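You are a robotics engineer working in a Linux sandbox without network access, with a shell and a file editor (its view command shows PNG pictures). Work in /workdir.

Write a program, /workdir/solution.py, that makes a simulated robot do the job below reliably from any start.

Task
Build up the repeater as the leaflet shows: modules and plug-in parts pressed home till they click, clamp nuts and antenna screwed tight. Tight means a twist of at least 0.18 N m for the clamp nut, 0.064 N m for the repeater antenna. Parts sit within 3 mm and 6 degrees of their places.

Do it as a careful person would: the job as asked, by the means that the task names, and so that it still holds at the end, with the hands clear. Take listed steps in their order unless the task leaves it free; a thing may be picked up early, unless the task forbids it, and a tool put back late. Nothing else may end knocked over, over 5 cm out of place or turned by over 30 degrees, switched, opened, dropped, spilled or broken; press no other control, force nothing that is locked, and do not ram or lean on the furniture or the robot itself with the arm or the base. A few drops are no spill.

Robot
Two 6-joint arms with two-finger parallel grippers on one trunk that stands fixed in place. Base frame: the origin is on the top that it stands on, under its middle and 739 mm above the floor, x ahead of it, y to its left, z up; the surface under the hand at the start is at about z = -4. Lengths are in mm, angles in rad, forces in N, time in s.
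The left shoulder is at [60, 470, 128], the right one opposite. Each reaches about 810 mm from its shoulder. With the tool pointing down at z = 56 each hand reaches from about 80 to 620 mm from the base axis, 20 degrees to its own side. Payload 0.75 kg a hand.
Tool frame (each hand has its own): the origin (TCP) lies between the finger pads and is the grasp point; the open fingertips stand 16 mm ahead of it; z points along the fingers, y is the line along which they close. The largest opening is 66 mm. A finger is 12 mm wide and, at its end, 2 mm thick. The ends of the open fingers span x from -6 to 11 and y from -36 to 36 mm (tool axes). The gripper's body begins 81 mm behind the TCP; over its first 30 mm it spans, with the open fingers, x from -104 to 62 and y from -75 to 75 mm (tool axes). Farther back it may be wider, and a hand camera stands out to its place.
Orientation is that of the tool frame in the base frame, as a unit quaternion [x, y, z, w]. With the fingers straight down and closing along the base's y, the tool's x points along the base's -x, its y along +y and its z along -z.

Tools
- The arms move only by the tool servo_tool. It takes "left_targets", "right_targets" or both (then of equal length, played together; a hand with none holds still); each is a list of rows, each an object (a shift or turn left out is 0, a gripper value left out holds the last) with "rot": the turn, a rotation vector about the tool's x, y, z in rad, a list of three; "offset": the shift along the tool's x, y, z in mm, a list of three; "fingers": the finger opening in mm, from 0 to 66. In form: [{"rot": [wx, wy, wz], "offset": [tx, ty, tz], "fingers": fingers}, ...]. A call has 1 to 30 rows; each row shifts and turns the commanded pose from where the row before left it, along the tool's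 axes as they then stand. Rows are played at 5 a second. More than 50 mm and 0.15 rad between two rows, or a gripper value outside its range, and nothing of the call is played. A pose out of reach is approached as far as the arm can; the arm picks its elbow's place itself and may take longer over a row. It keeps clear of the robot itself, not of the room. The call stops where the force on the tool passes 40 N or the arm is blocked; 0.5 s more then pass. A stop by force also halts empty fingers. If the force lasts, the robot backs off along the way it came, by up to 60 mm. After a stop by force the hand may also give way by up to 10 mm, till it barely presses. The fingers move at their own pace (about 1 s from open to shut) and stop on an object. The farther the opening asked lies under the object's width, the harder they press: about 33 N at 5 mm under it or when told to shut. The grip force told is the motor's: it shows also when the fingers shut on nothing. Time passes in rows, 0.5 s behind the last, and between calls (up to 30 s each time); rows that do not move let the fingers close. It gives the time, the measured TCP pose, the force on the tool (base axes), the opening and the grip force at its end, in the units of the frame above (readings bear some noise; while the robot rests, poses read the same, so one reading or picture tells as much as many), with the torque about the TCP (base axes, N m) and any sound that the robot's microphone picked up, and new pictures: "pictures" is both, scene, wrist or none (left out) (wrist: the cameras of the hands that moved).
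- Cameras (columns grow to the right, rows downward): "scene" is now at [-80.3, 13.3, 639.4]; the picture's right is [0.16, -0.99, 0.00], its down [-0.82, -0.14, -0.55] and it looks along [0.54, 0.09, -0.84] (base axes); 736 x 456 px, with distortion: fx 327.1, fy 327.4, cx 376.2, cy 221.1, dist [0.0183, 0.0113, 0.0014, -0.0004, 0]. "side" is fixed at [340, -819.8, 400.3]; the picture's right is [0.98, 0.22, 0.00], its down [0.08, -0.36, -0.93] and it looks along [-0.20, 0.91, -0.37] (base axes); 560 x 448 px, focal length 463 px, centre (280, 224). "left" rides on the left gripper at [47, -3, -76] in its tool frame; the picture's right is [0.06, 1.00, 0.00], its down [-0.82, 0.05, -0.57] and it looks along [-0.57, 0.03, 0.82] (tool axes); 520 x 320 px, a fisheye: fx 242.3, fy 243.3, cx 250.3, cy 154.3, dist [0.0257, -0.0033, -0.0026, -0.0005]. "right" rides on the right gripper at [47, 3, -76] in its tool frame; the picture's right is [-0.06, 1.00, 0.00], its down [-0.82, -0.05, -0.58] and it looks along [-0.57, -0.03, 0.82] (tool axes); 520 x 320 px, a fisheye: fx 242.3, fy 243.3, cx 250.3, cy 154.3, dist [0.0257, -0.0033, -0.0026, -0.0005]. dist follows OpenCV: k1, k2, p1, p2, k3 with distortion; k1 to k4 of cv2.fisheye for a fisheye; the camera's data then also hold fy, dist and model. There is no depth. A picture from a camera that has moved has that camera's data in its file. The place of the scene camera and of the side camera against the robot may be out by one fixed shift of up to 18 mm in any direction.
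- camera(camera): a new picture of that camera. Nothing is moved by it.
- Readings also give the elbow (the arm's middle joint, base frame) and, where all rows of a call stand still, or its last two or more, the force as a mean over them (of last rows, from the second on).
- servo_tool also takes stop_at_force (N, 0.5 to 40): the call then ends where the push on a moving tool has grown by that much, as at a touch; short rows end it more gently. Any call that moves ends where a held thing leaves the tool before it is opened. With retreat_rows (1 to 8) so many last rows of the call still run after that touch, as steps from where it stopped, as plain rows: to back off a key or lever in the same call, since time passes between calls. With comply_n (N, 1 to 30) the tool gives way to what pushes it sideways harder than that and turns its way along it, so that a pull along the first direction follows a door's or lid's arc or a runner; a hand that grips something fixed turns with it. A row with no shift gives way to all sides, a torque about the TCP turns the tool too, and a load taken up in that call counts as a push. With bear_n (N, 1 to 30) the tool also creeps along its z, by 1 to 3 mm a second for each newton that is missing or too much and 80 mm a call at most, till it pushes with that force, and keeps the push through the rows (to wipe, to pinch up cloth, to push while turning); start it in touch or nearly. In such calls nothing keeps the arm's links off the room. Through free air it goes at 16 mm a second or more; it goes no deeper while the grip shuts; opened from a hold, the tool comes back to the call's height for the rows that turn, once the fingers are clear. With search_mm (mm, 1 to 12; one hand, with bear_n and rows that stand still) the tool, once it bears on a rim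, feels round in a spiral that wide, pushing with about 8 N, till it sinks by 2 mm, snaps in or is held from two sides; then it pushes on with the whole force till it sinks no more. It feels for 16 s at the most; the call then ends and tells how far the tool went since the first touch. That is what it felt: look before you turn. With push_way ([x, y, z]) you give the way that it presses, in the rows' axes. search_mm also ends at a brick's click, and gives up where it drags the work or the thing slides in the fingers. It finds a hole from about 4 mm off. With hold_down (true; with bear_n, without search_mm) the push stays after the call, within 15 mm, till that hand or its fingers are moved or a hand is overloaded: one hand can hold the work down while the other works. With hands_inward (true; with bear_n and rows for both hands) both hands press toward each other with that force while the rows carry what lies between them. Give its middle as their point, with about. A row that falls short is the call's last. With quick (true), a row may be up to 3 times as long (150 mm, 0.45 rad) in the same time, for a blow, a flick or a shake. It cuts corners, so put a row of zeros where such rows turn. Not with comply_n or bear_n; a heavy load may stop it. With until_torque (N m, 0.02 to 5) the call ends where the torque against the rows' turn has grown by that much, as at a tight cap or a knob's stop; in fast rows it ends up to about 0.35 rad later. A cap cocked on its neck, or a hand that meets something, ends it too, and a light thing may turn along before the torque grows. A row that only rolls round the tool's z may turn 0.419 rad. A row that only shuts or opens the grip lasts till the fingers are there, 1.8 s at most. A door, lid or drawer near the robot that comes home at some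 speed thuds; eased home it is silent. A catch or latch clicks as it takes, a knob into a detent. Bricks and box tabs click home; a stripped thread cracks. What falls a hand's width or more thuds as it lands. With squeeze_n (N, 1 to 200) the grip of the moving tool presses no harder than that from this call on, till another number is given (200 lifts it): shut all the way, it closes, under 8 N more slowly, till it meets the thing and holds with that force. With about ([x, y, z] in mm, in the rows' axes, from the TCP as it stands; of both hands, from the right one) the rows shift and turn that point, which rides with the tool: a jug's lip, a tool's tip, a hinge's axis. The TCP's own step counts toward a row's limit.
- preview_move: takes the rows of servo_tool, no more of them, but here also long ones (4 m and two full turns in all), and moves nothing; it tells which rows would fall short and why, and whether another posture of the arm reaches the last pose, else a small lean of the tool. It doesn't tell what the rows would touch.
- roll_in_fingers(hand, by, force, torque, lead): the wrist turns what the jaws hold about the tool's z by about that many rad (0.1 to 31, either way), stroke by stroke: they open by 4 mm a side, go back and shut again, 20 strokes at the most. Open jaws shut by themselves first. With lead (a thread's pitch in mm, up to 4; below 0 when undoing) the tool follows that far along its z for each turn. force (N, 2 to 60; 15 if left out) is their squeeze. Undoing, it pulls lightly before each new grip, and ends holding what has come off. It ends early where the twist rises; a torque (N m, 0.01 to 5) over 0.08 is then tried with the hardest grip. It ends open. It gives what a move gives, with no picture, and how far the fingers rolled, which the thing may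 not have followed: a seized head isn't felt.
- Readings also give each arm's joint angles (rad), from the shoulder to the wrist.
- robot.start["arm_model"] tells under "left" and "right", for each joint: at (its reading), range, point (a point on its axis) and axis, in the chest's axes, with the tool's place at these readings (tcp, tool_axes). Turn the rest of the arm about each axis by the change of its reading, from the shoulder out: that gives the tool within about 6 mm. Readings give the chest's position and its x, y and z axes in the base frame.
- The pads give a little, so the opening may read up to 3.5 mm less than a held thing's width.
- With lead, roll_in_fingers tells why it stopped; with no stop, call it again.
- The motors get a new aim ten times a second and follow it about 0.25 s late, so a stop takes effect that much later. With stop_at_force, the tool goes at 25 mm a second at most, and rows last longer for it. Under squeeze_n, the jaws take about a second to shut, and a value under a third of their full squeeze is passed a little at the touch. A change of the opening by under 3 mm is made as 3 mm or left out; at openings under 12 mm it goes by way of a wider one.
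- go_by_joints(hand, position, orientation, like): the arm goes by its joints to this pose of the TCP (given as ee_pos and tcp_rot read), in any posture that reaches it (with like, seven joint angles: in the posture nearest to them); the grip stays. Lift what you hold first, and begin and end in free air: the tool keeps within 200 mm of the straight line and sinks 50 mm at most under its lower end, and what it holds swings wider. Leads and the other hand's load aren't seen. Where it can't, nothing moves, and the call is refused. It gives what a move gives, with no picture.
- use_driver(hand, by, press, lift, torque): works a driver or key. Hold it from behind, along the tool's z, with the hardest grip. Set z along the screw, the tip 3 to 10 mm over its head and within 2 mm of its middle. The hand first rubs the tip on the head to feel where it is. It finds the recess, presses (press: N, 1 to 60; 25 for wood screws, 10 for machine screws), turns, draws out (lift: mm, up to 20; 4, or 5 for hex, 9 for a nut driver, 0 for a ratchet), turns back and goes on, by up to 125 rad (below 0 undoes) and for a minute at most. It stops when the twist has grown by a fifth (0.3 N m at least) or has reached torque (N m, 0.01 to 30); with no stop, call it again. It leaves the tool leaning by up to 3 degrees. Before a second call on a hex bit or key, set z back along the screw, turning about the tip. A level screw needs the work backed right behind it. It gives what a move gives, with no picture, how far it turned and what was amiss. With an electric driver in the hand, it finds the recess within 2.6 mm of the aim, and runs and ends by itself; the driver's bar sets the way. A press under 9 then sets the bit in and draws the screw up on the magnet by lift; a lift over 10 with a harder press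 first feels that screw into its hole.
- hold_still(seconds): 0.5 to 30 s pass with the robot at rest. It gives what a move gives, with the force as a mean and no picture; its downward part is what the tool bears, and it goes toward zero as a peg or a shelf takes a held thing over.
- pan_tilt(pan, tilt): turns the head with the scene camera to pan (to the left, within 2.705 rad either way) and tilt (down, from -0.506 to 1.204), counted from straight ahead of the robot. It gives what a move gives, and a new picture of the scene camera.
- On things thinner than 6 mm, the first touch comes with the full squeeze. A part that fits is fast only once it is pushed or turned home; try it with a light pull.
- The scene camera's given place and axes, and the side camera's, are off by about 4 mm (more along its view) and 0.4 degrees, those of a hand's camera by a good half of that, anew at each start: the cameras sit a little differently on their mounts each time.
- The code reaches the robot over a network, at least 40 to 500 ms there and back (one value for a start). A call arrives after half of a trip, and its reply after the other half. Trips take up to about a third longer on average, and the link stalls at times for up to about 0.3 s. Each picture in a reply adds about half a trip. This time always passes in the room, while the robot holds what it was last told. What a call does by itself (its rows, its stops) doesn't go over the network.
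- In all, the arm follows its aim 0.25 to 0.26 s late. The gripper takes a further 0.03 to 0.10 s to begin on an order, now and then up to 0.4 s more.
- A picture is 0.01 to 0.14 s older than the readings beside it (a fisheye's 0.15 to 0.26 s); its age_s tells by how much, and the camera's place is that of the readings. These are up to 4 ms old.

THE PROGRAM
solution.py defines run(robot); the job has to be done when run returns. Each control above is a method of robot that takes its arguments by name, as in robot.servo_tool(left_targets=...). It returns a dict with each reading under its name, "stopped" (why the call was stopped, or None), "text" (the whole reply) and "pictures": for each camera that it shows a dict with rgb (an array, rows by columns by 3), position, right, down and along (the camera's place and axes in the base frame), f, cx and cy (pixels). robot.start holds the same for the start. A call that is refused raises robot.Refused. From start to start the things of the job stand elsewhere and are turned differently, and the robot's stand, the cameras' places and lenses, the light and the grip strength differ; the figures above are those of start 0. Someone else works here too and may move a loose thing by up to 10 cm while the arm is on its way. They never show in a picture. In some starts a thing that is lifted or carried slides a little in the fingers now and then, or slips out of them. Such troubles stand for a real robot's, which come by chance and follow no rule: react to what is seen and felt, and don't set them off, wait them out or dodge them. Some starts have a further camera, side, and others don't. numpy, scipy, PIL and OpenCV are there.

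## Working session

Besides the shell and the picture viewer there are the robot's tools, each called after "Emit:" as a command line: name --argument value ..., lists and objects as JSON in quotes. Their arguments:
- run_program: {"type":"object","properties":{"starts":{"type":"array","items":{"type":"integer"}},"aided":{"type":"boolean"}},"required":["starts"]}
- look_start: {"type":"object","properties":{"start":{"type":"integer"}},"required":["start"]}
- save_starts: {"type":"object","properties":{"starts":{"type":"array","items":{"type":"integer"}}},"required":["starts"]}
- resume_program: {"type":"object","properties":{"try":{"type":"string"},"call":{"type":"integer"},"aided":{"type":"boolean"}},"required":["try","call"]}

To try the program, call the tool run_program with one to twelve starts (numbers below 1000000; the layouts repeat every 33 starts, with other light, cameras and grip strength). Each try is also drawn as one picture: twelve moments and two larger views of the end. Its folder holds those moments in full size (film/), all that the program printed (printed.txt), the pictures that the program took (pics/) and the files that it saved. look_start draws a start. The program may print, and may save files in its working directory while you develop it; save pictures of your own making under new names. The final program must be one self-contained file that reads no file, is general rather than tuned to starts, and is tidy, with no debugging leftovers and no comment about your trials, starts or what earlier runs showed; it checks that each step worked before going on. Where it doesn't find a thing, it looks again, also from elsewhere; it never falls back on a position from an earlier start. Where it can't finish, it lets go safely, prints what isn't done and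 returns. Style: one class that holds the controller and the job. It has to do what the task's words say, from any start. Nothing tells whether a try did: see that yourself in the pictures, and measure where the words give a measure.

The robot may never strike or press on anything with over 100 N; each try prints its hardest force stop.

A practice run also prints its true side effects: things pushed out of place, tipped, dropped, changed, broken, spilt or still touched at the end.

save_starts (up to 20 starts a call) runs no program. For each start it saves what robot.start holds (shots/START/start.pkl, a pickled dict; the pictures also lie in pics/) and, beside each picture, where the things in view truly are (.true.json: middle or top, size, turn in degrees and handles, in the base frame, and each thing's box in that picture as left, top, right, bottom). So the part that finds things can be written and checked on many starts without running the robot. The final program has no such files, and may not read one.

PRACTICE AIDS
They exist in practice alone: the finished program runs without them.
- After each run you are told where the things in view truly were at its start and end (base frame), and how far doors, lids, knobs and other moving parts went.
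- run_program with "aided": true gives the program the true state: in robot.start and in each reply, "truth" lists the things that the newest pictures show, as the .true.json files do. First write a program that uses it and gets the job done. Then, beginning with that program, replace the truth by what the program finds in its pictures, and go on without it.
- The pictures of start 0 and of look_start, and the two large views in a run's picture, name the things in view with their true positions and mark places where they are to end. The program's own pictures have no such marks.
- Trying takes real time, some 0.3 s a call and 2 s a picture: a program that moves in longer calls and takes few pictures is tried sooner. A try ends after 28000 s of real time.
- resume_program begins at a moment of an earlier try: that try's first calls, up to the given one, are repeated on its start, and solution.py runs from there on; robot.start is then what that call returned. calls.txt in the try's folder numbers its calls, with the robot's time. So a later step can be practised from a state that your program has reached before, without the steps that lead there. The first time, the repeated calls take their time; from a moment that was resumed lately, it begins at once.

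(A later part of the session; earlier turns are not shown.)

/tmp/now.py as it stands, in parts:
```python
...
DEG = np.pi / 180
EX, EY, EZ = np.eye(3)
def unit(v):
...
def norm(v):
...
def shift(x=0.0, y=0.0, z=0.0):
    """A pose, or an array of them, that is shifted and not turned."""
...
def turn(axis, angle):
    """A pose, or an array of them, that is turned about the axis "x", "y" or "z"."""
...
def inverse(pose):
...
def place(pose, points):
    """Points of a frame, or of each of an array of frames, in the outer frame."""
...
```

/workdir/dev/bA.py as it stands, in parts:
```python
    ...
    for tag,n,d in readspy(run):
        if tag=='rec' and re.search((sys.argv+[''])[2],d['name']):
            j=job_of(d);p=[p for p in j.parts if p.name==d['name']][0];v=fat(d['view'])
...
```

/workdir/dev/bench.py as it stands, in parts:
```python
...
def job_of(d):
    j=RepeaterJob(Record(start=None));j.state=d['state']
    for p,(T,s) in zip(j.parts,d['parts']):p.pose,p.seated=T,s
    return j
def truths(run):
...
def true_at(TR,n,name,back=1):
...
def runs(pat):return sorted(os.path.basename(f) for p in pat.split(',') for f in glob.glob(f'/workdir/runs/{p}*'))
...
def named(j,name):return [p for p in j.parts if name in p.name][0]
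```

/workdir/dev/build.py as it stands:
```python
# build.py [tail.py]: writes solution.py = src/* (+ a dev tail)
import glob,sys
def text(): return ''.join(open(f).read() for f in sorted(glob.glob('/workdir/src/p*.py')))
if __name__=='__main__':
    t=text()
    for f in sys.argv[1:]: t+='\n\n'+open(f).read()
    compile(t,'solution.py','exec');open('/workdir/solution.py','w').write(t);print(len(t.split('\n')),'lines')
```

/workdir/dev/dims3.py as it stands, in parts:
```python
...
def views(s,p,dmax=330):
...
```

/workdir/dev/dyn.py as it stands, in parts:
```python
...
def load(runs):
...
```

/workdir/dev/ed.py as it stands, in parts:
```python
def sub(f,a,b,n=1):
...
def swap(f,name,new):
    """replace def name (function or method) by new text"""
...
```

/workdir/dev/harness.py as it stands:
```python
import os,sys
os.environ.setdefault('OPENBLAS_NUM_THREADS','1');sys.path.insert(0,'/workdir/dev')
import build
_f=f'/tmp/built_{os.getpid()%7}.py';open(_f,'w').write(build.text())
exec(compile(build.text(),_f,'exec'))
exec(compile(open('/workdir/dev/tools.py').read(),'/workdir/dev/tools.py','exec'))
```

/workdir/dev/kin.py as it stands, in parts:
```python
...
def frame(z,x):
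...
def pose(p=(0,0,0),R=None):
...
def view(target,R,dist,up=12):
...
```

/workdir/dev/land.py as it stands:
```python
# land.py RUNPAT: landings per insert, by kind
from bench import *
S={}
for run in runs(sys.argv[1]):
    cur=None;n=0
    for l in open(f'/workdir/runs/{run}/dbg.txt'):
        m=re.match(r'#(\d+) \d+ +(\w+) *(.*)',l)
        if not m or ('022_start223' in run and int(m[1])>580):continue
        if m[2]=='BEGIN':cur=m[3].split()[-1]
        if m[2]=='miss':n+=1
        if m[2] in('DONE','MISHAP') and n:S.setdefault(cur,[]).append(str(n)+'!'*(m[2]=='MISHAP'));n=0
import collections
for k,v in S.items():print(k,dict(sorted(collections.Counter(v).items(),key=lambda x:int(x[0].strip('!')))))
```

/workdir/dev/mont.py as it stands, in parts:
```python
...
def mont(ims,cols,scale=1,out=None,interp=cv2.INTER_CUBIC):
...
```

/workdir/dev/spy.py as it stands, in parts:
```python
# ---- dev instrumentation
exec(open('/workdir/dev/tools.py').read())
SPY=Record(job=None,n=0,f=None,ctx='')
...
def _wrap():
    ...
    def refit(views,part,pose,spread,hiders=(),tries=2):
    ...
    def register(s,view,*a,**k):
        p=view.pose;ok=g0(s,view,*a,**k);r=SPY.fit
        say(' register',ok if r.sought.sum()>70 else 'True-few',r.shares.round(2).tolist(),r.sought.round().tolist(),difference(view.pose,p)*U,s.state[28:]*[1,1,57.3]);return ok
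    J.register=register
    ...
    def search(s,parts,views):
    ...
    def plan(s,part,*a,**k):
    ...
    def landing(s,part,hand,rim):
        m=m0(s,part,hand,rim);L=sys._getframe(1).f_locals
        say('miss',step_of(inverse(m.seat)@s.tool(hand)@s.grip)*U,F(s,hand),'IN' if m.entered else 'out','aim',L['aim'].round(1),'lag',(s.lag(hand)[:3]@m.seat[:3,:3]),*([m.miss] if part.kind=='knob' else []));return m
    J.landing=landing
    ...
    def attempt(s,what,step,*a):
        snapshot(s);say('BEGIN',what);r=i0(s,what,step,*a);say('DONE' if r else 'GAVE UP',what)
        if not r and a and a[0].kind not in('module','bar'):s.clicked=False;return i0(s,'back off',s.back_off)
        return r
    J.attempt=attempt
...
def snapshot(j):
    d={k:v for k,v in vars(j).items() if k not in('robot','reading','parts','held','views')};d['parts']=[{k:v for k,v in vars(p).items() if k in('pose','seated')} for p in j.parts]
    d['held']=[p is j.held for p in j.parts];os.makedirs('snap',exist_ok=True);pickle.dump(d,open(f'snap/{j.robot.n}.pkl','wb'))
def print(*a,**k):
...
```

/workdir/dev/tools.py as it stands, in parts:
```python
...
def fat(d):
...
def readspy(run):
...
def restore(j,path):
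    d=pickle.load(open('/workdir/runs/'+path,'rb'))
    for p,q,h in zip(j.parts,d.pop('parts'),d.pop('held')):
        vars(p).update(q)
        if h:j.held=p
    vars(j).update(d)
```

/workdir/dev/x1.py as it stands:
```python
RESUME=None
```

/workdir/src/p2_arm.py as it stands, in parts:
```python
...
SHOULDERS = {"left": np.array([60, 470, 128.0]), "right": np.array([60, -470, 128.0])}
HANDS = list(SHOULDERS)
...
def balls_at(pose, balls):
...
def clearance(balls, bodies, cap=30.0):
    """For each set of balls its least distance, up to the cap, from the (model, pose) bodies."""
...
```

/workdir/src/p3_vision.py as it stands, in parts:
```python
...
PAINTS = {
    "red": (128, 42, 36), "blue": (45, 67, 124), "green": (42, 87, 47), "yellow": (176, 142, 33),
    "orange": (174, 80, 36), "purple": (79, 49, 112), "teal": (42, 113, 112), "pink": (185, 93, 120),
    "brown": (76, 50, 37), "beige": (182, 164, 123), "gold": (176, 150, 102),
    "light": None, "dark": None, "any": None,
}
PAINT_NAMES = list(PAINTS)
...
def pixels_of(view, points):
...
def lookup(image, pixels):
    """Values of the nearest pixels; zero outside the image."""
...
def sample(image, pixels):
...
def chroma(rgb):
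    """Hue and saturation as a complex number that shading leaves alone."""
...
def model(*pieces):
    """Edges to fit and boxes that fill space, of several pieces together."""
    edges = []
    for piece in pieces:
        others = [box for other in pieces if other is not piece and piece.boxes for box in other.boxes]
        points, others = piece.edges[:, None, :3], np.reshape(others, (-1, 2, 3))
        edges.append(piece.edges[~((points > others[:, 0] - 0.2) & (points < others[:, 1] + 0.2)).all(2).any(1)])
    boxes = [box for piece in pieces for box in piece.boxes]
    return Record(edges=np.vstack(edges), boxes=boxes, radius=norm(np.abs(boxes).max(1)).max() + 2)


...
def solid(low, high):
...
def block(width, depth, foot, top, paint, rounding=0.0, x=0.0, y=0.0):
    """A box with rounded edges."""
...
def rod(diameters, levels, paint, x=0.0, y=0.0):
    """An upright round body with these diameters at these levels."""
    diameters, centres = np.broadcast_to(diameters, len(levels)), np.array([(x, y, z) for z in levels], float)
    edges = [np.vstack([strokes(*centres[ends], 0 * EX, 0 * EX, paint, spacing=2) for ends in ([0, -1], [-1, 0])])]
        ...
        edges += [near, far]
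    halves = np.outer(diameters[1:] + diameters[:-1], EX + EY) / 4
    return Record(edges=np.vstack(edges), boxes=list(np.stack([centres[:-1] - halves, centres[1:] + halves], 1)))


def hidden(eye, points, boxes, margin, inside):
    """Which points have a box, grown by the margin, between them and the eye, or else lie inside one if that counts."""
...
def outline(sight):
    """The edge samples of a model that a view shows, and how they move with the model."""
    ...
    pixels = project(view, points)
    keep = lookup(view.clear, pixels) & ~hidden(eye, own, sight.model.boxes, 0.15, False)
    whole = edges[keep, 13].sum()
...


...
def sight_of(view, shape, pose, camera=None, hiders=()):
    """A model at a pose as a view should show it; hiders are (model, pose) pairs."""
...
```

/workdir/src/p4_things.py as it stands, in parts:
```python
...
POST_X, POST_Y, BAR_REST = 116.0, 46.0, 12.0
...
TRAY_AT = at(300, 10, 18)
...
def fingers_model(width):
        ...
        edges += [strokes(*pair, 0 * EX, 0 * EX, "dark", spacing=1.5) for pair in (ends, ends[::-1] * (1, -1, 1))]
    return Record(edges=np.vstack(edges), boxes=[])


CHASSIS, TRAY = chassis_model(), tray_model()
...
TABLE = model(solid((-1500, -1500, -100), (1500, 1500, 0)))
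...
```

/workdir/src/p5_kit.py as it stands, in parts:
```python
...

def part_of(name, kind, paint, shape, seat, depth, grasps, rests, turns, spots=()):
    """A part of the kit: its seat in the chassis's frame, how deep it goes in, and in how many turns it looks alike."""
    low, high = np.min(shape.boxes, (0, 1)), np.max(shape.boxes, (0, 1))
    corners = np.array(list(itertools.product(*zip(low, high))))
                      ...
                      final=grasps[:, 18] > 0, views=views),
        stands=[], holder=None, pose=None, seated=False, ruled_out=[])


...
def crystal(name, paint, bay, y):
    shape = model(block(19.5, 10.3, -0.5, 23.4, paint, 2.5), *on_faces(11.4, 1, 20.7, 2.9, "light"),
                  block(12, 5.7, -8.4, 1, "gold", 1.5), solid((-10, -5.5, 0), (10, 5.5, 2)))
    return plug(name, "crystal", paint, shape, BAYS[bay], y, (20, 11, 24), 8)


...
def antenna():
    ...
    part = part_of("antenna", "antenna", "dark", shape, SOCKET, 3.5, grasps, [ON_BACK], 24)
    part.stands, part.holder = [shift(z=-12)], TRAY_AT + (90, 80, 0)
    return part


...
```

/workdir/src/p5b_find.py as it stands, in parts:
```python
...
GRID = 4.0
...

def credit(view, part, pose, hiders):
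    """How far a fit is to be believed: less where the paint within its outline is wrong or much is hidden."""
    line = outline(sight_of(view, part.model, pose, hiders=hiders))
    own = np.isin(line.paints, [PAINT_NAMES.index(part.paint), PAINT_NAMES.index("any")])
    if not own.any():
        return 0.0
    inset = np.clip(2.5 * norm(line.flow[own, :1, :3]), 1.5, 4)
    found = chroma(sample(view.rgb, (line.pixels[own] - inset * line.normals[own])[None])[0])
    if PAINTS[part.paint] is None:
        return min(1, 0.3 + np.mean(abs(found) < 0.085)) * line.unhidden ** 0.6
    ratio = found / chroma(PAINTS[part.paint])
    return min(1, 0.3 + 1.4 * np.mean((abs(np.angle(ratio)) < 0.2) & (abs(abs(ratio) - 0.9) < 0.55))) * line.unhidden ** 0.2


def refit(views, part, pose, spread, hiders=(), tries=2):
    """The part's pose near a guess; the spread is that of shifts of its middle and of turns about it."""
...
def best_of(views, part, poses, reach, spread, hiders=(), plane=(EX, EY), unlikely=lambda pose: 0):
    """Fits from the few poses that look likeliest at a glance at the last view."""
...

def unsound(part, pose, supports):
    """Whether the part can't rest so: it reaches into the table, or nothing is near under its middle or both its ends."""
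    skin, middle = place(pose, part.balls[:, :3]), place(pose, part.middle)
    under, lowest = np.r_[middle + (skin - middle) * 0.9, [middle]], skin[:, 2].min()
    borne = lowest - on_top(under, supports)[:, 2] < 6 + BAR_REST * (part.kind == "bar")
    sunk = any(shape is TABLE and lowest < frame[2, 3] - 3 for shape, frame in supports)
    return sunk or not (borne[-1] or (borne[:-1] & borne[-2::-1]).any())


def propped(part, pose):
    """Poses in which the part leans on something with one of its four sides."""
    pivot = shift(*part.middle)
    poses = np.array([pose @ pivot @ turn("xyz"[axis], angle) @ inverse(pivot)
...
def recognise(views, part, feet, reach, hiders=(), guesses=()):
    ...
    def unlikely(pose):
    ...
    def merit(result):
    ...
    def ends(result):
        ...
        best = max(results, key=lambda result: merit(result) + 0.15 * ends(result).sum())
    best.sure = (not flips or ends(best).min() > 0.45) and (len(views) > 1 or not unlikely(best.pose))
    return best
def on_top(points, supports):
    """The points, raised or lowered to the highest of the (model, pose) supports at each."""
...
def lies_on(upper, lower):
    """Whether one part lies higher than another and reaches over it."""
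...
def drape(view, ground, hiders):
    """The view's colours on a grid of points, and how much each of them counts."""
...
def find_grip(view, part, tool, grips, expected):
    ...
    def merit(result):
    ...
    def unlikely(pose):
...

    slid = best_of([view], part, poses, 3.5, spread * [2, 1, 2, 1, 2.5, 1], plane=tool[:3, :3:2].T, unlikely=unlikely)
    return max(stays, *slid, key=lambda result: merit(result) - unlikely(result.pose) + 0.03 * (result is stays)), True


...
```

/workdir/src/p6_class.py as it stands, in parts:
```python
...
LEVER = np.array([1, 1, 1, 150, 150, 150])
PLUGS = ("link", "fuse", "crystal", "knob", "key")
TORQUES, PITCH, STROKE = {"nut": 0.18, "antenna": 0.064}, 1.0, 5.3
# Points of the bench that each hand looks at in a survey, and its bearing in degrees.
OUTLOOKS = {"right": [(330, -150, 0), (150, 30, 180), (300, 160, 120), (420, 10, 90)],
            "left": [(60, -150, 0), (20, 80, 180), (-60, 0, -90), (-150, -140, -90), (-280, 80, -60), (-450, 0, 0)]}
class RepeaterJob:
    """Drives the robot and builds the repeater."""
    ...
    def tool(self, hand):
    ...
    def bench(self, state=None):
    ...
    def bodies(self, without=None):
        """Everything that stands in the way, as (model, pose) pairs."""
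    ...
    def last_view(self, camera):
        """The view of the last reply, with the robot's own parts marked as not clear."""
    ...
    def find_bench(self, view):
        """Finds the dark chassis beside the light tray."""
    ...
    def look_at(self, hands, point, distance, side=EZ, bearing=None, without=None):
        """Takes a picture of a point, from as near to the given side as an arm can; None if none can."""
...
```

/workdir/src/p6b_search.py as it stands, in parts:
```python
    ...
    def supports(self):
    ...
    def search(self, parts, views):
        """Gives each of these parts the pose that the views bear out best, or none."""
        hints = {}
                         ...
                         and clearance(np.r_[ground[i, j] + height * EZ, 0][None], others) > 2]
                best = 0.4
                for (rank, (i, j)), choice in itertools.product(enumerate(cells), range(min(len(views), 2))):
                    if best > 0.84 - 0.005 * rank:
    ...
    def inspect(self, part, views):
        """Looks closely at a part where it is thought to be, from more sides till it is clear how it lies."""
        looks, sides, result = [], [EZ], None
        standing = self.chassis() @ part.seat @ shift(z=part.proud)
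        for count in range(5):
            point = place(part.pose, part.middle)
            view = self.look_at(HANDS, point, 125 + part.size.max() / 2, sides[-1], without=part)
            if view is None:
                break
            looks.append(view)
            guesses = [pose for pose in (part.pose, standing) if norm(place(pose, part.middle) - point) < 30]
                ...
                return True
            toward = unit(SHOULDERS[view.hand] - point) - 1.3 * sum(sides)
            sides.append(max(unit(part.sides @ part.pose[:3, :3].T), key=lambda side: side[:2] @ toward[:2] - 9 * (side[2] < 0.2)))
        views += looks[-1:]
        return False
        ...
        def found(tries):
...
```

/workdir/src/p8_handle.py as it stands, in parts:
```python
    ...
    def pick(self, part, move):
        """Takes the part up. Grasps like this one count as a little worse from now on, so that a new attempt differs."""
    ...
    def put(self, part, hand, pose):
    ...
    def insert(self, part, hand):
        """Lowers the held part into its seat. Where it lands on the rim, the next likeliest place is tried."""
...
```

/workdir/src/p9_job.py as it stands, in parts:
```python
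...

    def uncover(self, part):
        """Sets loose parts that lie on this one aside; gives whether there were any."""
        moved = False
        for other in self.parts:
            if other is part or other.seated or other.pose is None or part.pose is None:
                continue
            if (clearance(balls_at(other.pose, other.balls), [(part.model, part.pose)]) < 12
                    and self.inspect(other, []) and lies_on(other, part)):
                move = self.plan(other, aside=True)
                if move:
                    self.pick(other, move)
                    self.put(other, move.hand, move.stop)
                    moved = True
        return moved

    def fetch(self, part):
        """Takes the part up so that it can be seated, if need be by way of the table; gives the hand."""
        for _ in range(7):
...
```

```bash
cd /workdir/dev && cat > t48.py <<'EOF'
from bench import *
A=[]
for run in runs('020,022'):
    k=0
    for tag,n,d in readspy(run):
        if tag=='pick':k=0
        if tag!='grip' or not re.search('link|fuse|crystal|key',d['name']):continue
        k+=1
        if k>2 or ('223' in run and n>1500):continue
        j=job_of(dict(d,state=np.r_[d['state'],0,0,0]));p=named(j,d['name']);v=fat(d['view']);tool=d['tool']
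        spread = np.kron(np.eye(2), tool[:3, :3]) * [3, 0.6, 3, 0.012, 0.05, 0.012];m=lambda r:r.found.sum()/(r.sought.sum()+8)
        a=refit([v],p,d['out'],spread*.3,tries=0);b=refit([v],p,d['out']@shift(z=p.top)@turn('y',np.pi),spread)
        A.append(m(b)-m(a))
        if m(b)>m(a)-.02:print(run[9:],n,d['name'],f'{a.share:.2f} {m(b)-m(a):.2f}',end='; ')
print(len(A),np.percentile(A,[5,50,90]))
EOF
python t48.py; sed -i "s/j.state=d\['state'\]/j.state=np.r_[d['state'],0,0,0][:34]/" bench.py; python - <<'EOF'
import sys;sys.path.insert(0,'/workdir/dev')
from ed import *
sub('dev/tools.py','    vars(j).update(d)\n','''    vars(j).update(d)
    if len(j.state)<34:j.state=np.r_[j.state,0,0,0];j.doubt=np.pad(j.doubt,(0,3))+np.diag(np.r_[np.zeros(31),1e-2,1e-2,1e-6])
''')
sub('dev/spy.py',"s.state[28:]*[1,1,57.3]","s.state[28:]*([1,1,57.3]*2)")
sub('dev/spy.py',"        if not r and a and a[0].kind not in('module','bar'):s.clicked=False;return i0(s,'back off',s.back_off)\n","")
sub('dev/spy.py',",*([m.miss] if part.kind=='knob' else [])","")
EOF
```

```text
139 606 front fuse 0.72 0.01; 140 496 front fuse 0.80 -0.00; 140 862 plan key 0.73 -0.02; 142 903 plan key 0.69 -0.01; 157 567 teal crystal 0.52 0.26; 157 568 teal crystal 0.45 0.23; 157 799 plan key 0.75 0.04; 199 637 front fuse 0.69 0.03; 201 729 plan key 0.68 -0.01; 202 655 plan key 0.72 0.01; 207 694 plan key 0.65 0.00; 210 398 orange link 0.59 0.03; 210 511 front fuse 0.68 0.09; 210 731 plan key 0.68 0.00; 210 733 plan key 0.68 0.04; 210 757 plan key 0.69 -0.01; 223 594 teal crystal 0.53 0.27; 223 595 teal crystal 0.38 0.21; 223 608 teal crystal 0.51 0.22; 223 609 teal crystal 0.62 0.09; 524 [-0.37 -0.23 -0.07]
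```

```bash
cd /workdir/dev && python bA.py 022 > /tmp/bA_before.txt; cat > e6.py <<'EOF'
from ed import *
sub('p5b','''    return max(stays, *slid, key=lambda result: merit(result) - unlikely(result.pose) + 0.03 * (result is stays)), True
''','''    best = max(stays, *slid, key=lambda result: merit(result) - unlikely(result.pose) + 0.03 * (result is stays))
    if part.kind in FLAT_PLUGS:
        reverse = refit([view], part, best.pose @ shift(z=part.top) @ turn("y", np.pi), loose)
        best = reverse if merit(reverse) > merit(best) + 0.15 else best
    return best, True
''')
sub('p5b','''    slid = best_of([view], part, poses, 3.5, spread * [2, 1, 2, 1, 2.5, 1], plane''','''    loose = spread * [2, 1, 2, 1, 2.5, 1]
    slid = best_of([view], part, poses, 3.5, loose, plane''')
sub('p6','PLUGS = ("link", "fuse", "crystal", "knob", "key")\n','')
sub('p5','''

def part_of(''','''FLAT_PLUGS = ("link", "fuse", "crystal", "key")
PLUGS = (*FLAT_PLUGS, "knob")


def part_of(''')
swap('p5b','unsound','''
def unsound(part, pose, supports):
    """Whether the part can't rest so: it reaches into the bench, or nothing is near under its middle or both its ends."""
    skin, middle = place(pose, part.balls[:, :3]), place(pose, part.middle)
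    under, lowest = np.r_[middle + (skin - middle) * 0.9, [middle]], skin[:, 2].min()
    borne = lowest - on_top(under, supports)[:, 2] < 6 + BAR_REST * (part.kind == "bar")
    low, high = part.model.boxes[0]
    core = balls_at(pose, np.array(list(itertools.product(*zip(low + 3.5, high - 3.5), [0]))))
    sunk = any((shape is TABLE and lowest < frame[2, 3] - 3)
               or ((shape is CHASSIS or shape is TRAY) and clearance(core, [(shape, frame)]) < -1) for shape, frame in supports)
    return sunk or not (borne[-1] or (borne[:-1] & borne[-2::-1]).any())
''')
swap('p5b','credit','''
def credit(view, part, pose, hiders):
    """How far a fit is to be believed: less where the paint doesn't keep to its outline or much is hidden."""
    line = outline(sight_of(view, part.model, pose, hiders=hiders))
    own = np.isin(line.paints, [PAINT_NAMES.index(part.paint), PAINT_NAMES.index("any")])
    if not own.any():
        return 0.55 * line.unhidden
    inset = np.clip(2.5 * norm(line.flow[own, :1, :3]), 1.5, 4) * line.normals[own]
    found = chroma(sample(view.rgb, line.pixels[own] + np.array([-inset, inset])))
    if PAINTS[part.paint] is None:
        return min(1, 0.3 + np.mean(abs(found[0]) < 0.085)) * line.unhidden ** 0.6
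    ratio = found / chroma(PAINTS[part.paint])
    within, beyond = np.mean((abs(np.angle(ratio)) < 0.2) & (abs(ratio) > [[0.35], [0.6]]) & (abs(ratio) < 1.45), 1)
    return min(1, 0.3 + 1.4 * within) * min(1, 1.1 - beyond) * line.unhidden ** 0.2
''')
sub('p5','''                  block(12, 5.7, -8.4, 1, "gold", 1.5), solid((-10, -5.5, 0), (10, 5.5, 2)))''','''                  block(12, 5.7, -8.4, 1, "gold", 1.5), solid((-10, -5.5, 0), (10, 5.5, 2)))''')
EOF
python e6.py;  python bA.py 022 > /tmp/bA_after.txt; tail -1 /tmp/bA_before.txt; tail -1 /tmp/bA_after.txt; diff /tmp/bA_before.txt /tmp/bA_after.txt | grep '^[<>]' | grep -v -E "223#(1[0-9]|2[0-9])[0-9][0-9] " | sort -k2,2 -s | head -50
```

```text
Still running in the background as job /tmp/bash_jobs.1000/fc31e6c8d2bb (pid 12736).
```

```bash
cat /tmp/bash_jobs.1000/fc31e6c8d2bb/stdout /tmp/bash_jobs.1000/fc31e6c8d2bb/stderr | cut -c1-420 | sed 's/  */ /g'
```

```text
module 95 [0.8 0.87 0.95]; bar 10 [0.96 0.96 0.97]; nut 55 [0.28 0.79 0.92]; linkorange 11 [0.81 0.86 0.9 ]; linklight 11 [0.72 0.74 0.85]; linkdark 11 [0.66 0.75 0.84]; fuse 24 [0.78 0.8 0.91]; crystal 128 [0.1 0.49 0.79]; knob 17 [0.46 0.5 0.81]; key 21 [0.4 0.4 0.61]; antenna 80 [0. 0.26 0.47]; 553.062248468399
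module 95 [0.8 0.87 0.95]; bar 10 [0.96 0.96 0.97]; nut 55 [0.28 0.79 0.92]; linkorange 11 [0.81 0.86 0.9 ]; linklight 11 [0.72 0.74 0.85]; linkdark 11 [0.66 0.75 0.84]; fuse 24 [0.78 0.86 0.91]; crystal 128 [0.1 0.25 0.79]; knob 17 [0.46 0.5 0.81]; key 21 [0.4 0.4 0.76]; antenna 80 [0. 0.25 0.44]; 552.5445206165314
> 199#976 antenna 0.38 err 0 col 0.96 [0. 0. 1.]
< 201#151 transmitter module 0.09 err 85 col 0.83 [ 1. -0. 0.]
> 201#151 transmitter module 0.08 err 85 col 0.74 [ 1. -0. 0.]
> 201#747 antenna 0.37 err 0 col 0.93 [0. 0. 1.]
> 202#668 antenna 0.34 err 0 col 0.97 [-0. 0. 1.]
> 207#705 antenna 0.34 err 0 col 0.99 [ 0. -0. 1.]
> 207#706 antenna 0.39 err 0 col 0.86 [ 0. -0. 1.]
> 208#750 antenna 0.39 err 0 col 0.93 [-0. -0. 1.]
> 209#655 antenna 0.41 err 0 col 0.96 [-0. -0. 1.]
< 210#781 antenna 0.40 err 0 col 0.63 [-0. -1. -0.]
> 210#781 antenna 0.20 err 0 col 0.63 [-0. -1. -0.]
> 210#802 antenna 0.35 err 0 col 1.00 [-0. -1. 0.]
> 210#804 antenna 0.36 err 0 col 1.00 [ 0. -1. -0.]
< 223#3022 antenna 0.48 err 0 col 0.79 [ 0. -1. 0.]
> 223#3022 antenna 0.41 err 0 col 0.78 [ 0. -1. 0.]
< 223#3025 antenna 0.27 err 0 col 0.88 [ 0. -1. 0.]
> 223#3025 antenna 0.25 err 0 col 0.90 [-0. -1. -0.]
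< 223#584 teal crystal 0.45 err 13 col 0.87 [-0. -1. 0.]
> 223#584 teal crystal 0.22 err 13 col 0.87 [-0. -1. 0.]
< 223#585 teal crystal 0.49 err 13 col 0.87 [ 0. -1. 0.]
> 223#585 teal crystal 0.24 err 13 col 0.87 [ 0. -1. 0.]
< 223#588 teal crystal 0.48 err 12 col 0.89 [ 0. -1. 0.]
> 223#588 teal crystal 0.24 err 12 col 0.89 [ 0. -1. 0.]
< 223#589 teal crystal 0.50 err 13 col 0.87 [-0. -1. 0.]
> 223#589 teal crystal 0.25 err 13 col 0.87 [-0. -1. 0.]
< 223#794 purple crystal 0.49 err 15 col 0.78 [-0. -1. -0.]
> 223#794 purple crystal 0.19 err 15 col 0.59 [-0. -1. -0.]
< 223#799 purple crystal 0.52 err 12 col 0.88 [-0. -1. 0.]
> 223#799 purple crystal 0.26 err 12 col 0.88 [-0. -1. 0.]
< 223#800 purple crystal 0.54 err 11 col 0.88 [-0. -1. 0.]
> 223#800 purple crystal 0.27 err 11 col 0.88 [-0. -1. 0.]
< 223#801 purple crystal 0.56 err 13 col 0.89 [-0. -1. 0.]
> 223#801 purple crystal 0.66 err 11 col 1.00 [ 0.8 -0.5 0. ]
< 223#831 purple crystal 0.57 err 12 col 0.87 [-0. -1. 0.]
> 223#831 purple crystal 0.29 err 12 col 0.87 [-0. -1. 0.]
< 223#848 purple crystal 0.53 err 13 col 0.87 [-0. -1. -0.]
> 223#848 purple crystal 0.27 err 13 col 0.87 [-0. -1. -0.]
< 223#849 purple crystal 0.57 err 13 col 0.88 [ 0. -1. -0.]
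> 223#849 purple crystal 0.28 err 13 col 0.88 [ 0. -1. -0.]
< 223#851 purple crystal 0.59 err 14 col 0.88 [ 0. -1. -0.]
> 223#851 purple crystal 0.30 err 14 col 0.88 [ 0. -1. -0.]
< 223#852 purple crystal 0.57 err 13 col 0.88 [-0. -1. -0.]
> 223#852 purple crystal 0.28 err 13 col 0.88 [-0. -1. -0.]
< 223#854 purple crystal 0.49 err 16 col 0.81 [ 0. -1. 0.]
< 223#859 purple crystal 0.54 err 11 col 0.88 [ 0. -1. -0.]
> 223#859 purple crystal 0.61 err 8 col 0.95 [ 1. -0. 0.]
< 223#860 purple crystal 0.47 err 11 col 0.86 [-0. -1. 0.]
> 223#860 purple crystal 0.23 err 11 col 0.86 [-0. -1. 0.]
< 223#879 purple crystal 0.57 err 9 col 0.96 [ 0. -1. -0.]
< 223#918 purple crystal 0.63 err 9 col 0.94 [-0. -1. 0.]
```

```bash
cd /workdir/dev && python - <<'EOF'
from ed import *
sub('p3','boxes=list(np.stack([centres[:-1] - halves, centres[1:] + halves], 1)))','boxes=list(np.stack([centres[:-1] - halves, centres[1:] + halves], 1)[::-1]))')
sub('dev/bA.py',"        if tag=='rec' and","        if tag=='rec' and not('022_start223' in run and n>900) and")
EOF
python bA.py 022,020 antenna; python cr.py 5 240 110+ 022_start210:antenna:769:807 022_start202:antenna:667:672 022_start207:antenna:700:708
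```

```text
136#981 antenna 0.50 err 0 col 0.99 [ 0. -0.  1.]
136#982 antenna 0.31 err 0 col 0.97 [-0. -1. -0.]
210#772 antenna 0.41 err 0 col 1.00 [ 0. -1. -0.]
210#774 antenna 0.43 err 0 col 1.00 [-0. -1.  0.]
210#777 antenna 0.39 err 0 col 0.74 [ 0. -1. -0.]
210#779 antenna 0.25 err 0 col 0.76 [-0. -1. -0.]
210#781 antenna 0.20 err 0 col 0.63 [-0. -1. -0.]
210#783 antenna 0.43 err 0 col 0.99 [-0. -1.  0.]
210#800 antenna 0.23 err 0 col 1.00 [-0. -1. -0.]
antenna 31 [0.2  0.31 0.81]; 32.57232618331909
15
```

View /workdir/v/a.png

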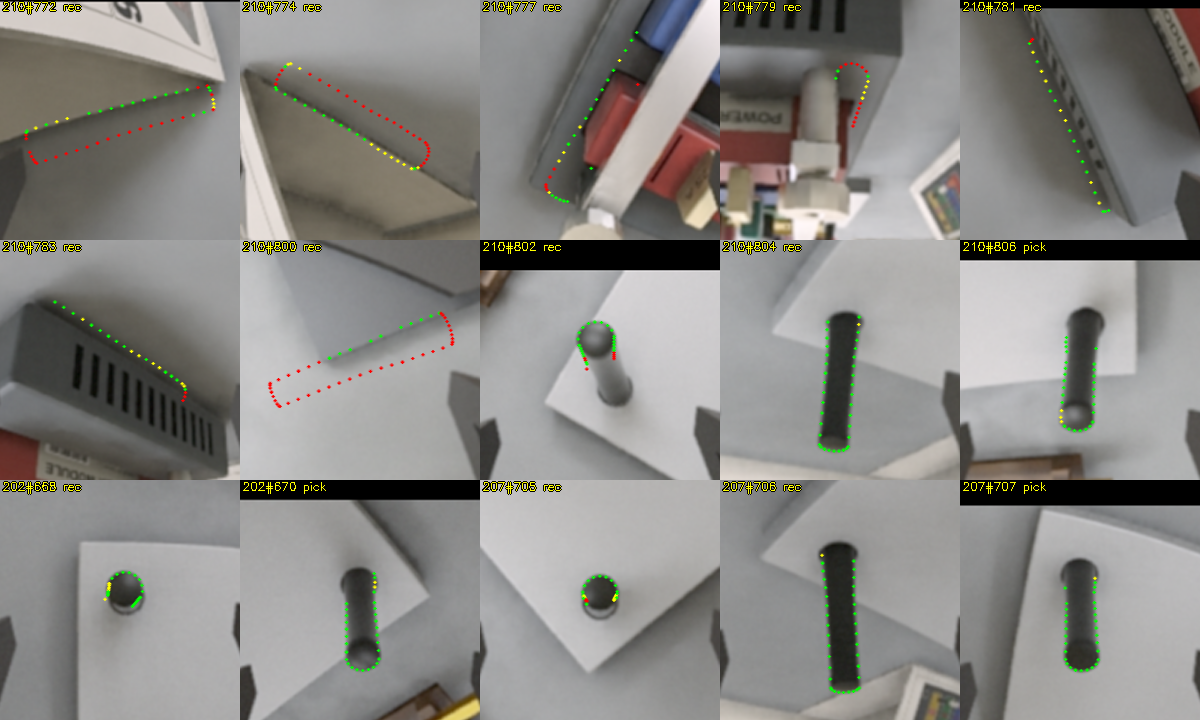

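```bash
cd /workdir/dev && cat > e7.py <<'EOF'
from ed import *
sub('p3','''    return Record(edges=np.vstack(edges), boxes=boxes, radius=norm(np.abs(boxes).max(1)).max() + 2)''',
'''    return Record(edges=np.vstack(edges), boxes=boxes, screens=boxes * (len(pieces) > 1),
                  radius=norm(np.abs(boxes).max(1)).max() + 2)''')
sub('p3','''"""Edges to fit and boxes that fill space, of several pieces together."""''','''"""Edges to fit, boxes that fill space and those that may screen the edges, of one or more pieces together."""''')
sub('p3','hidden(eye, own, sight.model.boxes,','hidden(eye, own, sight.model.screens,')
sub('p4','return Record(edges=np.vstack(edges), boxes=[])','return Record(edges=np.vstack(edges), screens=[])')
sub('p5','''    part.stands, part.holder = [shift(z=-12)], TRAY_AT + (90, 80, 0)
''','''    part.stands = [shift(z=-12), *shift(z=-12) @ turn("z", np.arange(0, 360, 60) * DEG) @ turn("x", 0.11)]
    part.holder = TRAY_AT + (90, 80, 0)
''')
sub('p5b','''def propped(part, pose):''','''def on_end(part, pose):
    return abs(pose[2, part.size.argmax()]) > 0.8


def propped(part, pose):''')
sub('p5b','(len(views) > 1 or not unlikely(best.pose))','(len(views) > 1 or not (unlikely(best.pose) or on_end(part, best.pose)))')
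sub('p5b','''    best.sure = (not flips or ends(best).min() > 0.45) and (len(views) > 1 or not (unlikely(best.pose) or on_end(part, best.pose)))''',
'''    best.sure = ((not flips or ends(best).min() > 0.45)
                 and (len(views) > 1 or not (unlikely(best.pose) or on_end(part, best.pose))))''')
sub('p6b','''        looks, sides, result = [], [EZ], None
''','''        looks, sides = [], []
''')
sub('p6b','''            point = place(part.pose, part.middle)
            view = self.look_at(HANDS, point, 125''','''            point = place(part.pose, part.middle)
            toward = unit(min((shoulder - point for shoulder in SHOULDERS.values()), key=norm)) - 1.3 * sum(sides)
            aslant = max(unit(part.sides @ part.pose[:3, :3].T), key=lambda side: side[:2] @ toward[:2] - 9 * (side[2] < 0.2))
            sides.append(aslant if count or on_end(part, part.pose) else EZ)
            view = self.look_at(HANDS, point, 125''')
sub('p6b','''            toward = unit(SHOULDERS[view.hand] - point) - 1.3 * sum(sides)
            sides.append(max(unit(part.sides @ part.pose[:3, :3].T), key=lambda side: side[:2] @ toward[:2] - 9 * (side[2] < 0.2)))
''','')
EOF
python e7.py; python bA.py 022,020 antenna | tail -1; python bG.py 022,020 antenna | tail -8; timeout 500 python bB.py 022_start201,022_start210,020_start160,022_start223
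```

```text
antenna 31 [0.2  0.33 0.75]; 33.65371298789978
202 674: g73(2.5,1) S88(-7.3,4) g87(-7.7,2) g85(-9.4,1) g79(-9.0,3) g84(-10.3,1) g86(-10.0,2) S82(-10.2,3) 
202 764: g84(0.1,0) S70(-0.1,-0) S68(0.1,-1) g75(0.4,-1) 
204 720: g93(-1.9,1) S79(-1.8,0) S81(-1.2,1) g87(-2.4,1) 
207 711: g90(-1.5,1) g86(-1.3,0) g89(-1.2,0) g88(-2.3,0) 
208 755: S83(-2.0,-0) g83(-2.3,0) g85(-1.6,-0) g83(-2.0,-0) 
209 660: g86(-2.0,-0) g87(-1.3,-0) g87(-1.1,-0) g82(-2.9,-1) 
210 810: g83(2.8,2) g83(2.7,1) g79(0.2,0) g83(2.4,0) 
[0.2  0.73 0.79 0.83]
020_start160 13s squelch knob #12 0.79
022_start201 9s antenna #7 0.82
022_start210 12s MISS pink crystal .07 .11 .11 .10 .08 .09 | squelch knob #1 0.58
022_start223 10s MISS teal crystal .22 .18T
```

```bash
cd /workdir/dev && cat > bC.py <<'EOF'
# bC.py RUN:name[:k] ... : crops of survey views round the true place, with the tried fits
from bench import *
import harness
c0=recognise;tried={}
def rec(views,part,*a):
    r=c0(views,part,*a);r.view=views[0];tried.setdefault(part.name,[]).append(r);return r
harness.recognise=rec;ims=[];size=240
for a in sys.argv[1:]:
    run,name,*k=a.split(':');TR=truths(run);tag,n,d=[e for e in readspy(run) if e[0]=='search' and len(e[2]['name'])>1][int(k[0]) if k else 0];j=job_of(d);tried.clear();V=[fat(v) for v in d['views']]
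    j.search([p for p in j.parts if not p.seated],V);p=named(j,name);c=np.array(true_at(TR,n,p.name,99)[-1]['centre'])
    print(run,name,'true',place(inverse(j.bench()),c).round(),[(round(r.belief,2),round(r.share,2),round(norm(place(r.pose,p.middle)-c))) for r in tried.get(p.name,[])])
    vs=[v for v in V if place(inverse(v.pose),c)[2]>0 and lookup(np.ones(v.clear.shape,bool),pixels_of(v,c[None]))[0]]
    for v in sorted(vs,key=lambda v:norm(v.pose[:3,3]-c))[:5]:
        h=60*v.focal[0]/norm(v.pose[:3,3]-c);sc=size/2/h;px=pixels_of(v,c[None])[0];M=np.array([[sc,0,size/2-sc*px[0]],[0,sc,size/2-sc*px[1]]])
        im=cv2.warpAffine(v.rgb*(.6+.4*v.clear[...,None]),M,(size,size),flags=cv2.INTER_CUBIC);im=(255*(np.clip(im[...,::-1],0,255)/255)**.65).astype(np.uint8).copy()
        for o,P,col in [(o,o.pose,(255,255,0)) for o in j.parts if o.pose is not None]+[(p,r.pose,(0,255,0)) for r in tried.get(p.name,[]) if r.view is v]:
            l=outline(sight_of(v,o.model,P))
            for q in l.pixels@M[:,:2].T+M[:,2]:cv2.circle(im,(int(q[0]*4),int(q[1]*4)),3,col,-1,cv2.LINE_AA,2)
        ims.append(im)
    ims+=[np.zeros((size,size,3),np.uint8)]*(-len(ims)%5)
mont(ims,5,1,'/workdir/v/a.png')
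EOF
python bC.py 022_start210:pink 022_start223:teal 022_start210:knob 020_start160:knob | sed 's/np.float64//g'; grep -E "pink" ../runs/022_start210/dbg.txt | head -5 | cut -c1-150
```

```text
022_start210 pink true [419. 276.   6.] [((0.07), (0.24), 355), ((0.11), (0.38), 352), ((0.11), (0.37), 243), ((0.1), (0.34), 242), ((0.08), (0.27), 736), ((0.09), (0.29), 738)]
022_start223 teal true [152. -17.   5.] [((0.22), (0.45), 41), ((0.18), (0.4), 15)]
022_start210 knob true [439. -85.   9.] [((0.49), (0.59), 10), ((0.58), (0.63), 3), ((0.26), (0.35), 65), ((0.34), (0.42), 62), ((0.48), (0.62), 292), ((0.29), (0.45), 287), ((0.47), (0.47), 559), ((0.46), (0.46), 566), ((0.37), (0.45), 441), ((0.58), (0.8), 443), ((0.28), (0.57), 468), ((0.25), (0.49), 472), ((0.4), (0.43), 207), ((0.39), (0.42), 200), ((0.35), (0.43), 175), ((0.31), (0.31), 179), ((0.2), (0.4), 296), ((0.21), (0.42), 292), ((0.37), (0.42), 91), ((0.39), (0.48), 78), ((0.29), (0.31), 134), ((0.37), (0.46), 123), ((0.3), (0.33), 246), ((0.27), (0.27), 240), ((0.35), (0.51), 230), ((0.49), (0.51), 238), ((0.45), (0.45), 184), ((0.36), (0.42), 185), ((0.38), (0.41), 257), ((0.39), (0.42), 262), ((0.39), (0.42), 394), ((0.3), (0.61), 378), ((0.29), (0.59), 230), ((0.46), (0.7), 225), ((0.2), (0.2), 688), ((0.0), (0.0), 696), ((0.26), (0.26), 737), ((0.6), (0.6), 746), ((0.27), (0.36), 376), ((0.28), (0.38), 374), ((0.12), (0.28), 777), ((0.0), (0.0), 787), ((0.35), (0.38), 191), ((0.23), (0.26), 199)]
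020_start160 knob true [477. -22.  11.] [((0.4), (0.55), 283), ((0.48), (0.52), 290), ((0.45), (0.49), 404), ((0.45), (0.52), 402), ((0.34), (0.36), 139), ((0.49), (0.49), 146), ((0.55), (0.65), 158), ((0.38), (0.4), 160), ((0.37), (0.4), 222), ((0.39), (0.41), 209), ((0.36), (0.41), 87), ((0.35), (0.44), 92), ((0.79), (0.79), 2), ((0.48), (0.48), 5), ((0.35), (0.43), 142), ((0.4), (0.51), 148)]
#19 87  found pink crystal None .07 .12 .11 .10 .04 .08
#609 1775 BEGIN pink crystal
#622 1836  found pink crystal [419. 278.   5.] .70* .67 .24 .14 .04 .10 .21 .12 .16 .13 .14 .13 .15 .20 .07 .25 .10 .05 .15 .16 .10 .14 .14 .08
#622 1836 SEARCH pink crystal [419. 278.   5.] .68* .65 .70 .67 .24 .14 .21 .12 .16 .13 .14 .13 .15 .20 .07 .25 .10 .05 .15 .16 .10 .14 .14 .08
#625 1864  inspect pink crystal right 0.83 True [419. 276.   7.] [-0. -1. -0.] [0.83]
```

View /workdir/v/a.png

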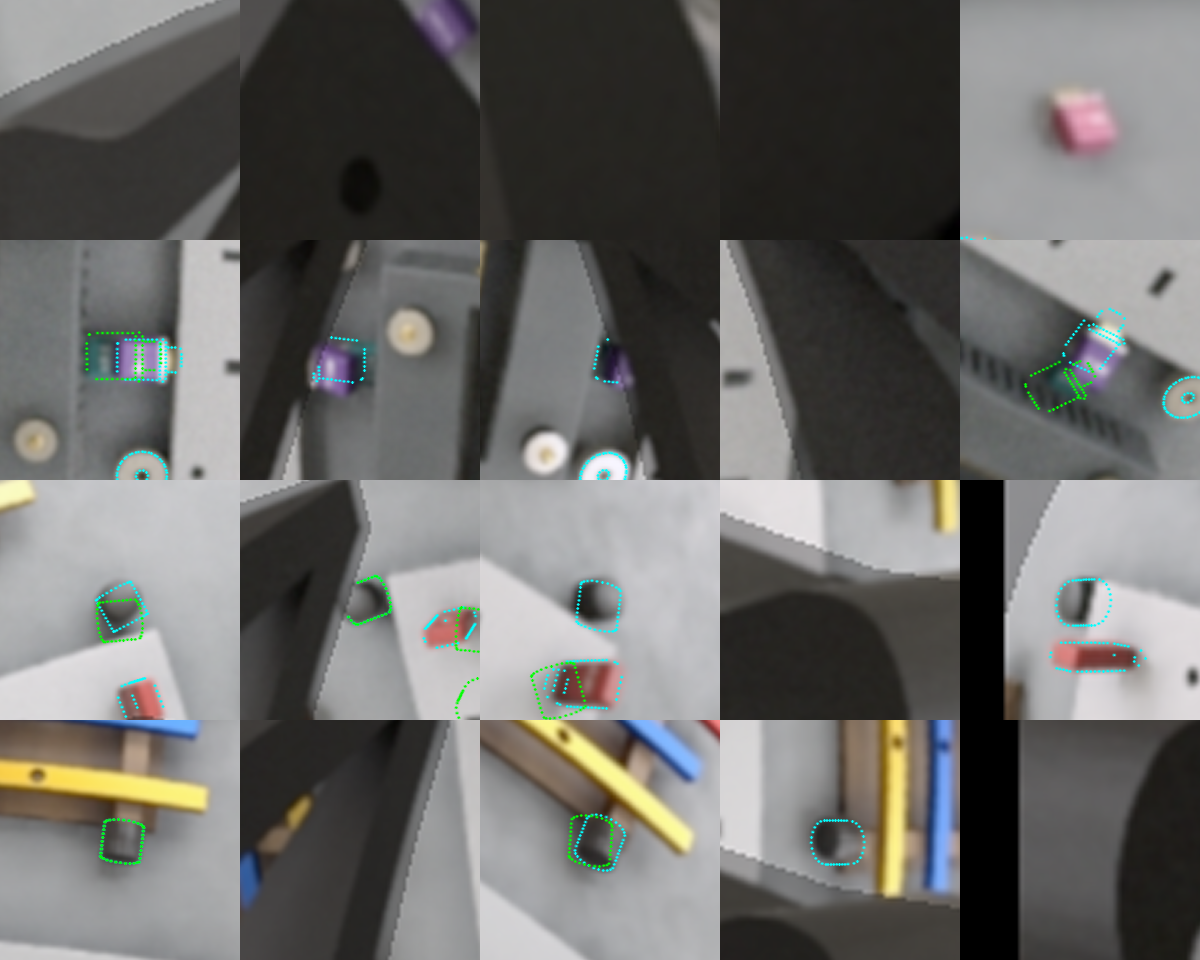

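```bash
cd /workdir/dev && cat > t49.py <<'EOF'
from bench import *
if not os.path.exists('benches.pkl'):
    Bn={}
    for k in range(33):
        st=pickle.load(open(f'/workdir/shots/{k}/start.pkl','rb'));j=RepeaterJob(Record(start=st));j.find_bench(j.last_view('scene'));Bn[k]=j.state
    pickle.dump(Bn,open('benches.pkl','wb'))
Bn=pickle.load(open('benches.pkl','rb'));ims=[]
for run in sys.argv[1:]:
    tag,n,d=[e for e in readspy(run) if e[0]=='search'][0];j=job_of(d)
    x, y = np.meshgrid(np.arange(-600, 720, GRID), np.arange(-420, 360, GRID));ground = on_top(place(j.bench(), np.dstack([x, y, 0 * x])), j.supports())
    W=np.max([drape(fat(v),ground+8*EZ,j.bodies()[1:])[1] for v in d['views']],0)
    im=cv2.resize(cv2.applyColorMap(np.uint8(np.clip(W/.6,0,1)**.5*255),cv2.COLORMAP_VIRIDIS),None,fx=2,fy=2,interpolation=0)
    for k in range(33):
        T={}
        for c in('scene','side','left','right'):
            f=f'/workdir/shots/{k}/pics/000_{c}.true.json'
            if os.path.exists(f):T.update({tuple(t['centre']):t for t in json.load(open(f))['things'] if 'centre' in t})
        for c,t in T.items():
            p=place(inverse(j.bench(Bn[k])),np.array(c));cv2.circle(im,(int((p[0]+600)/2),int((p[1]+420)/2)),2,(0,0,255) if 'module' in t['name'] else (255,255,255),-1)
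    ims.append(im[::-1].copy())
mont(ims,2,1,'/workdir/v/a.png')
EOF
python t49.py 022_start210 022_start199 022_start202 022_start208
```

```text
(no output)
```

View /workdir/v/a.png

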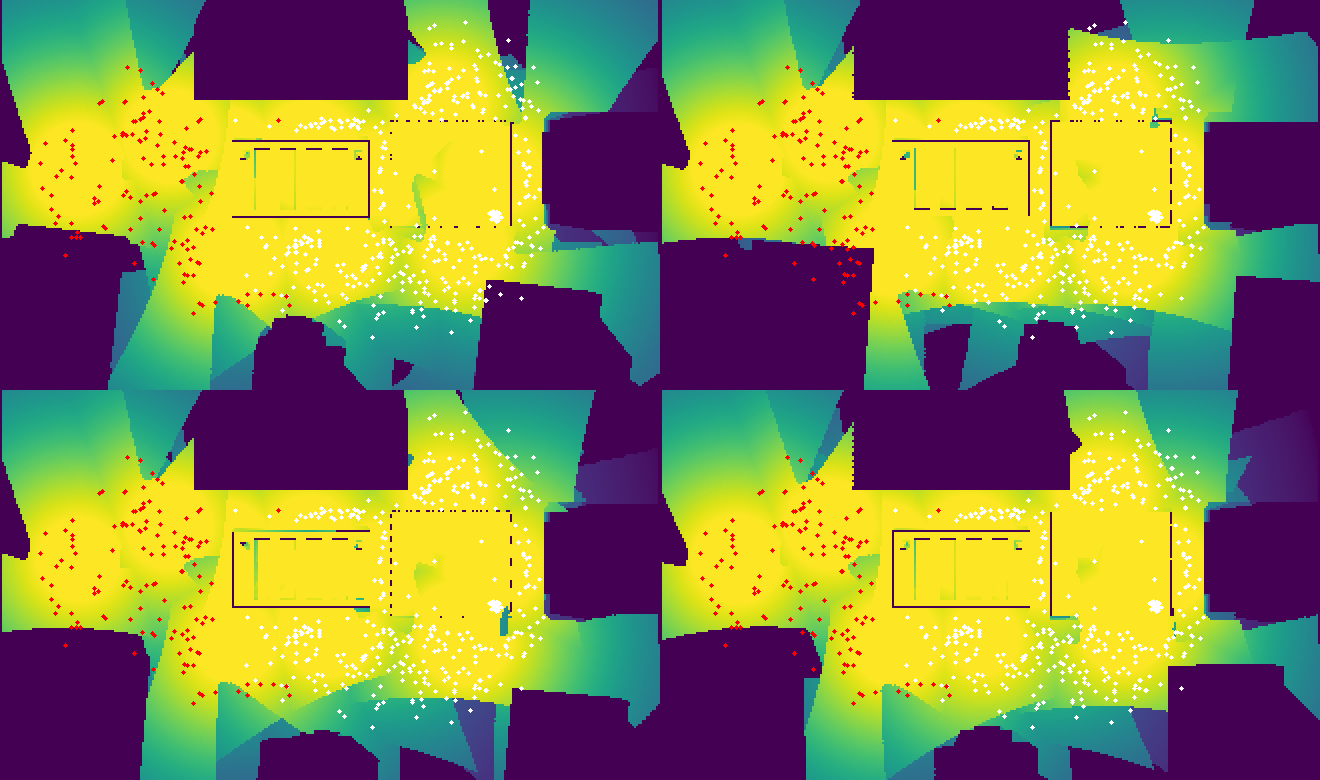

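```bash
cd /workdir/dev && cat > e8.py <<'EOF'
from ed import *
sub('p6','(300, 160, 120), (420, 10, 90)]','(300, 160, 120), (390, 240, 40), (420, 10, 90)]')
sub('p5','stands=[], holder=None, pose=None, seated=False','stands=[], holder=None, pose=None, trace=None, seated=False')
sub('p6b','''        """Gives each of these parts the pose that the views bear out best, or none."""''',
'''        """Gives each of these parts the pose that the views bear out best, or else only a trace of where it may be."""''')
sub('p6b','''                best = 0.4
''','''                best, part.trace = 0.4, shift(*ground[cells[0]]) @ part.rests[0] if cells else None
''')
swap('p9','uncover','''
    def uncover(self, part):
        """Sets loose parts that lie on this one, or on its trace, aside; gives whether there were any."""
        moved = False
        for other in self.parts:
            pose = part.trace if part.pose is None else part.pose
            if other is part or other.seated or other.pose is None or pose is None:
                continue
            if (clearance(balls_at(other.pose, other.balls), [(part.model, pose)]) < 12
                    and self.inspect(other, []) and (part.pose is None or lies_on(other, part))):
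                move = self.plan(other, aside=True)
                if move:
                    self.pick(other, move)
                    self.put(other, move.hand, move.stop)
                    moved = True
        return moved
''')
sub('dev/spy.py',"if k in('pose','seated')","if k in('pose','seated','trace')")
EOF
python e8.py; cd ..; python -m pyflakes --version 2>/dev/null; python dev/build.py dev/spy.py dev/x1.py; cat dev/fake.py | head -40
```

```text
2176 lines
# dry run of solution.py against a kinematic stand-in, to catch plain errors
import sys,os;sys.path[:0]=['/workdir/dev','/workdir'];os.makedirs('/tmp/fake',exist_ok=True);os.chdir('/tmp/fake')
from harness import *
class Fake:
    class Refused(Exception):pass
    def __init__(s,n):
        s.start=pickle.load(open(f'/workdir/shots/{n}/start.pkl','rb'));s.start['truth']=truth(n);s.r=dict(s.start,text='')
        s.T={h:pose_of(s.r[h+'_ee_pos'],Rotation.from_quat(s.r[h+'_tcp_rot']).as_matrix()) for h in HANDS}
    def out(s,dt):
        for h in HANDS:
            T=tool_at(h,joints_for(h,s.T[h])+sag_of(h,joints_for(h,s.T[h]),0));s.r[h+'_ee_pos']=T[:3,3].tolist();s.r[h+'_tcp_rot']=Rotation.from_matrix(T[:3,:3]).as_quat().tolist()
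        s.r['time_s']+=dt;return dict(s.r)
    def servo_tool(s,**k):
        for h in HANDS:
            for r in k.get(h+'_targets',[]): s.T[h]=s.T[h]@motion(np.r_[r.get('offset',[0]*3),r.get('rot',[0]*3)]);s.r['time_s']+=.2
        return s.out(.7)
    def go_by_joints(s,hand,position,orientation,like):
        s.T[hand]=pose_of(position,Rotation.from_quat(orientation).as_matrix());return s.out(1)
    def __getattr__(s,n):return lambda **k:s.out(1)
import solution
t=time.time();solution.run(Fake(int(sys.argv[1])));print('cpu',time.time()-t)
```

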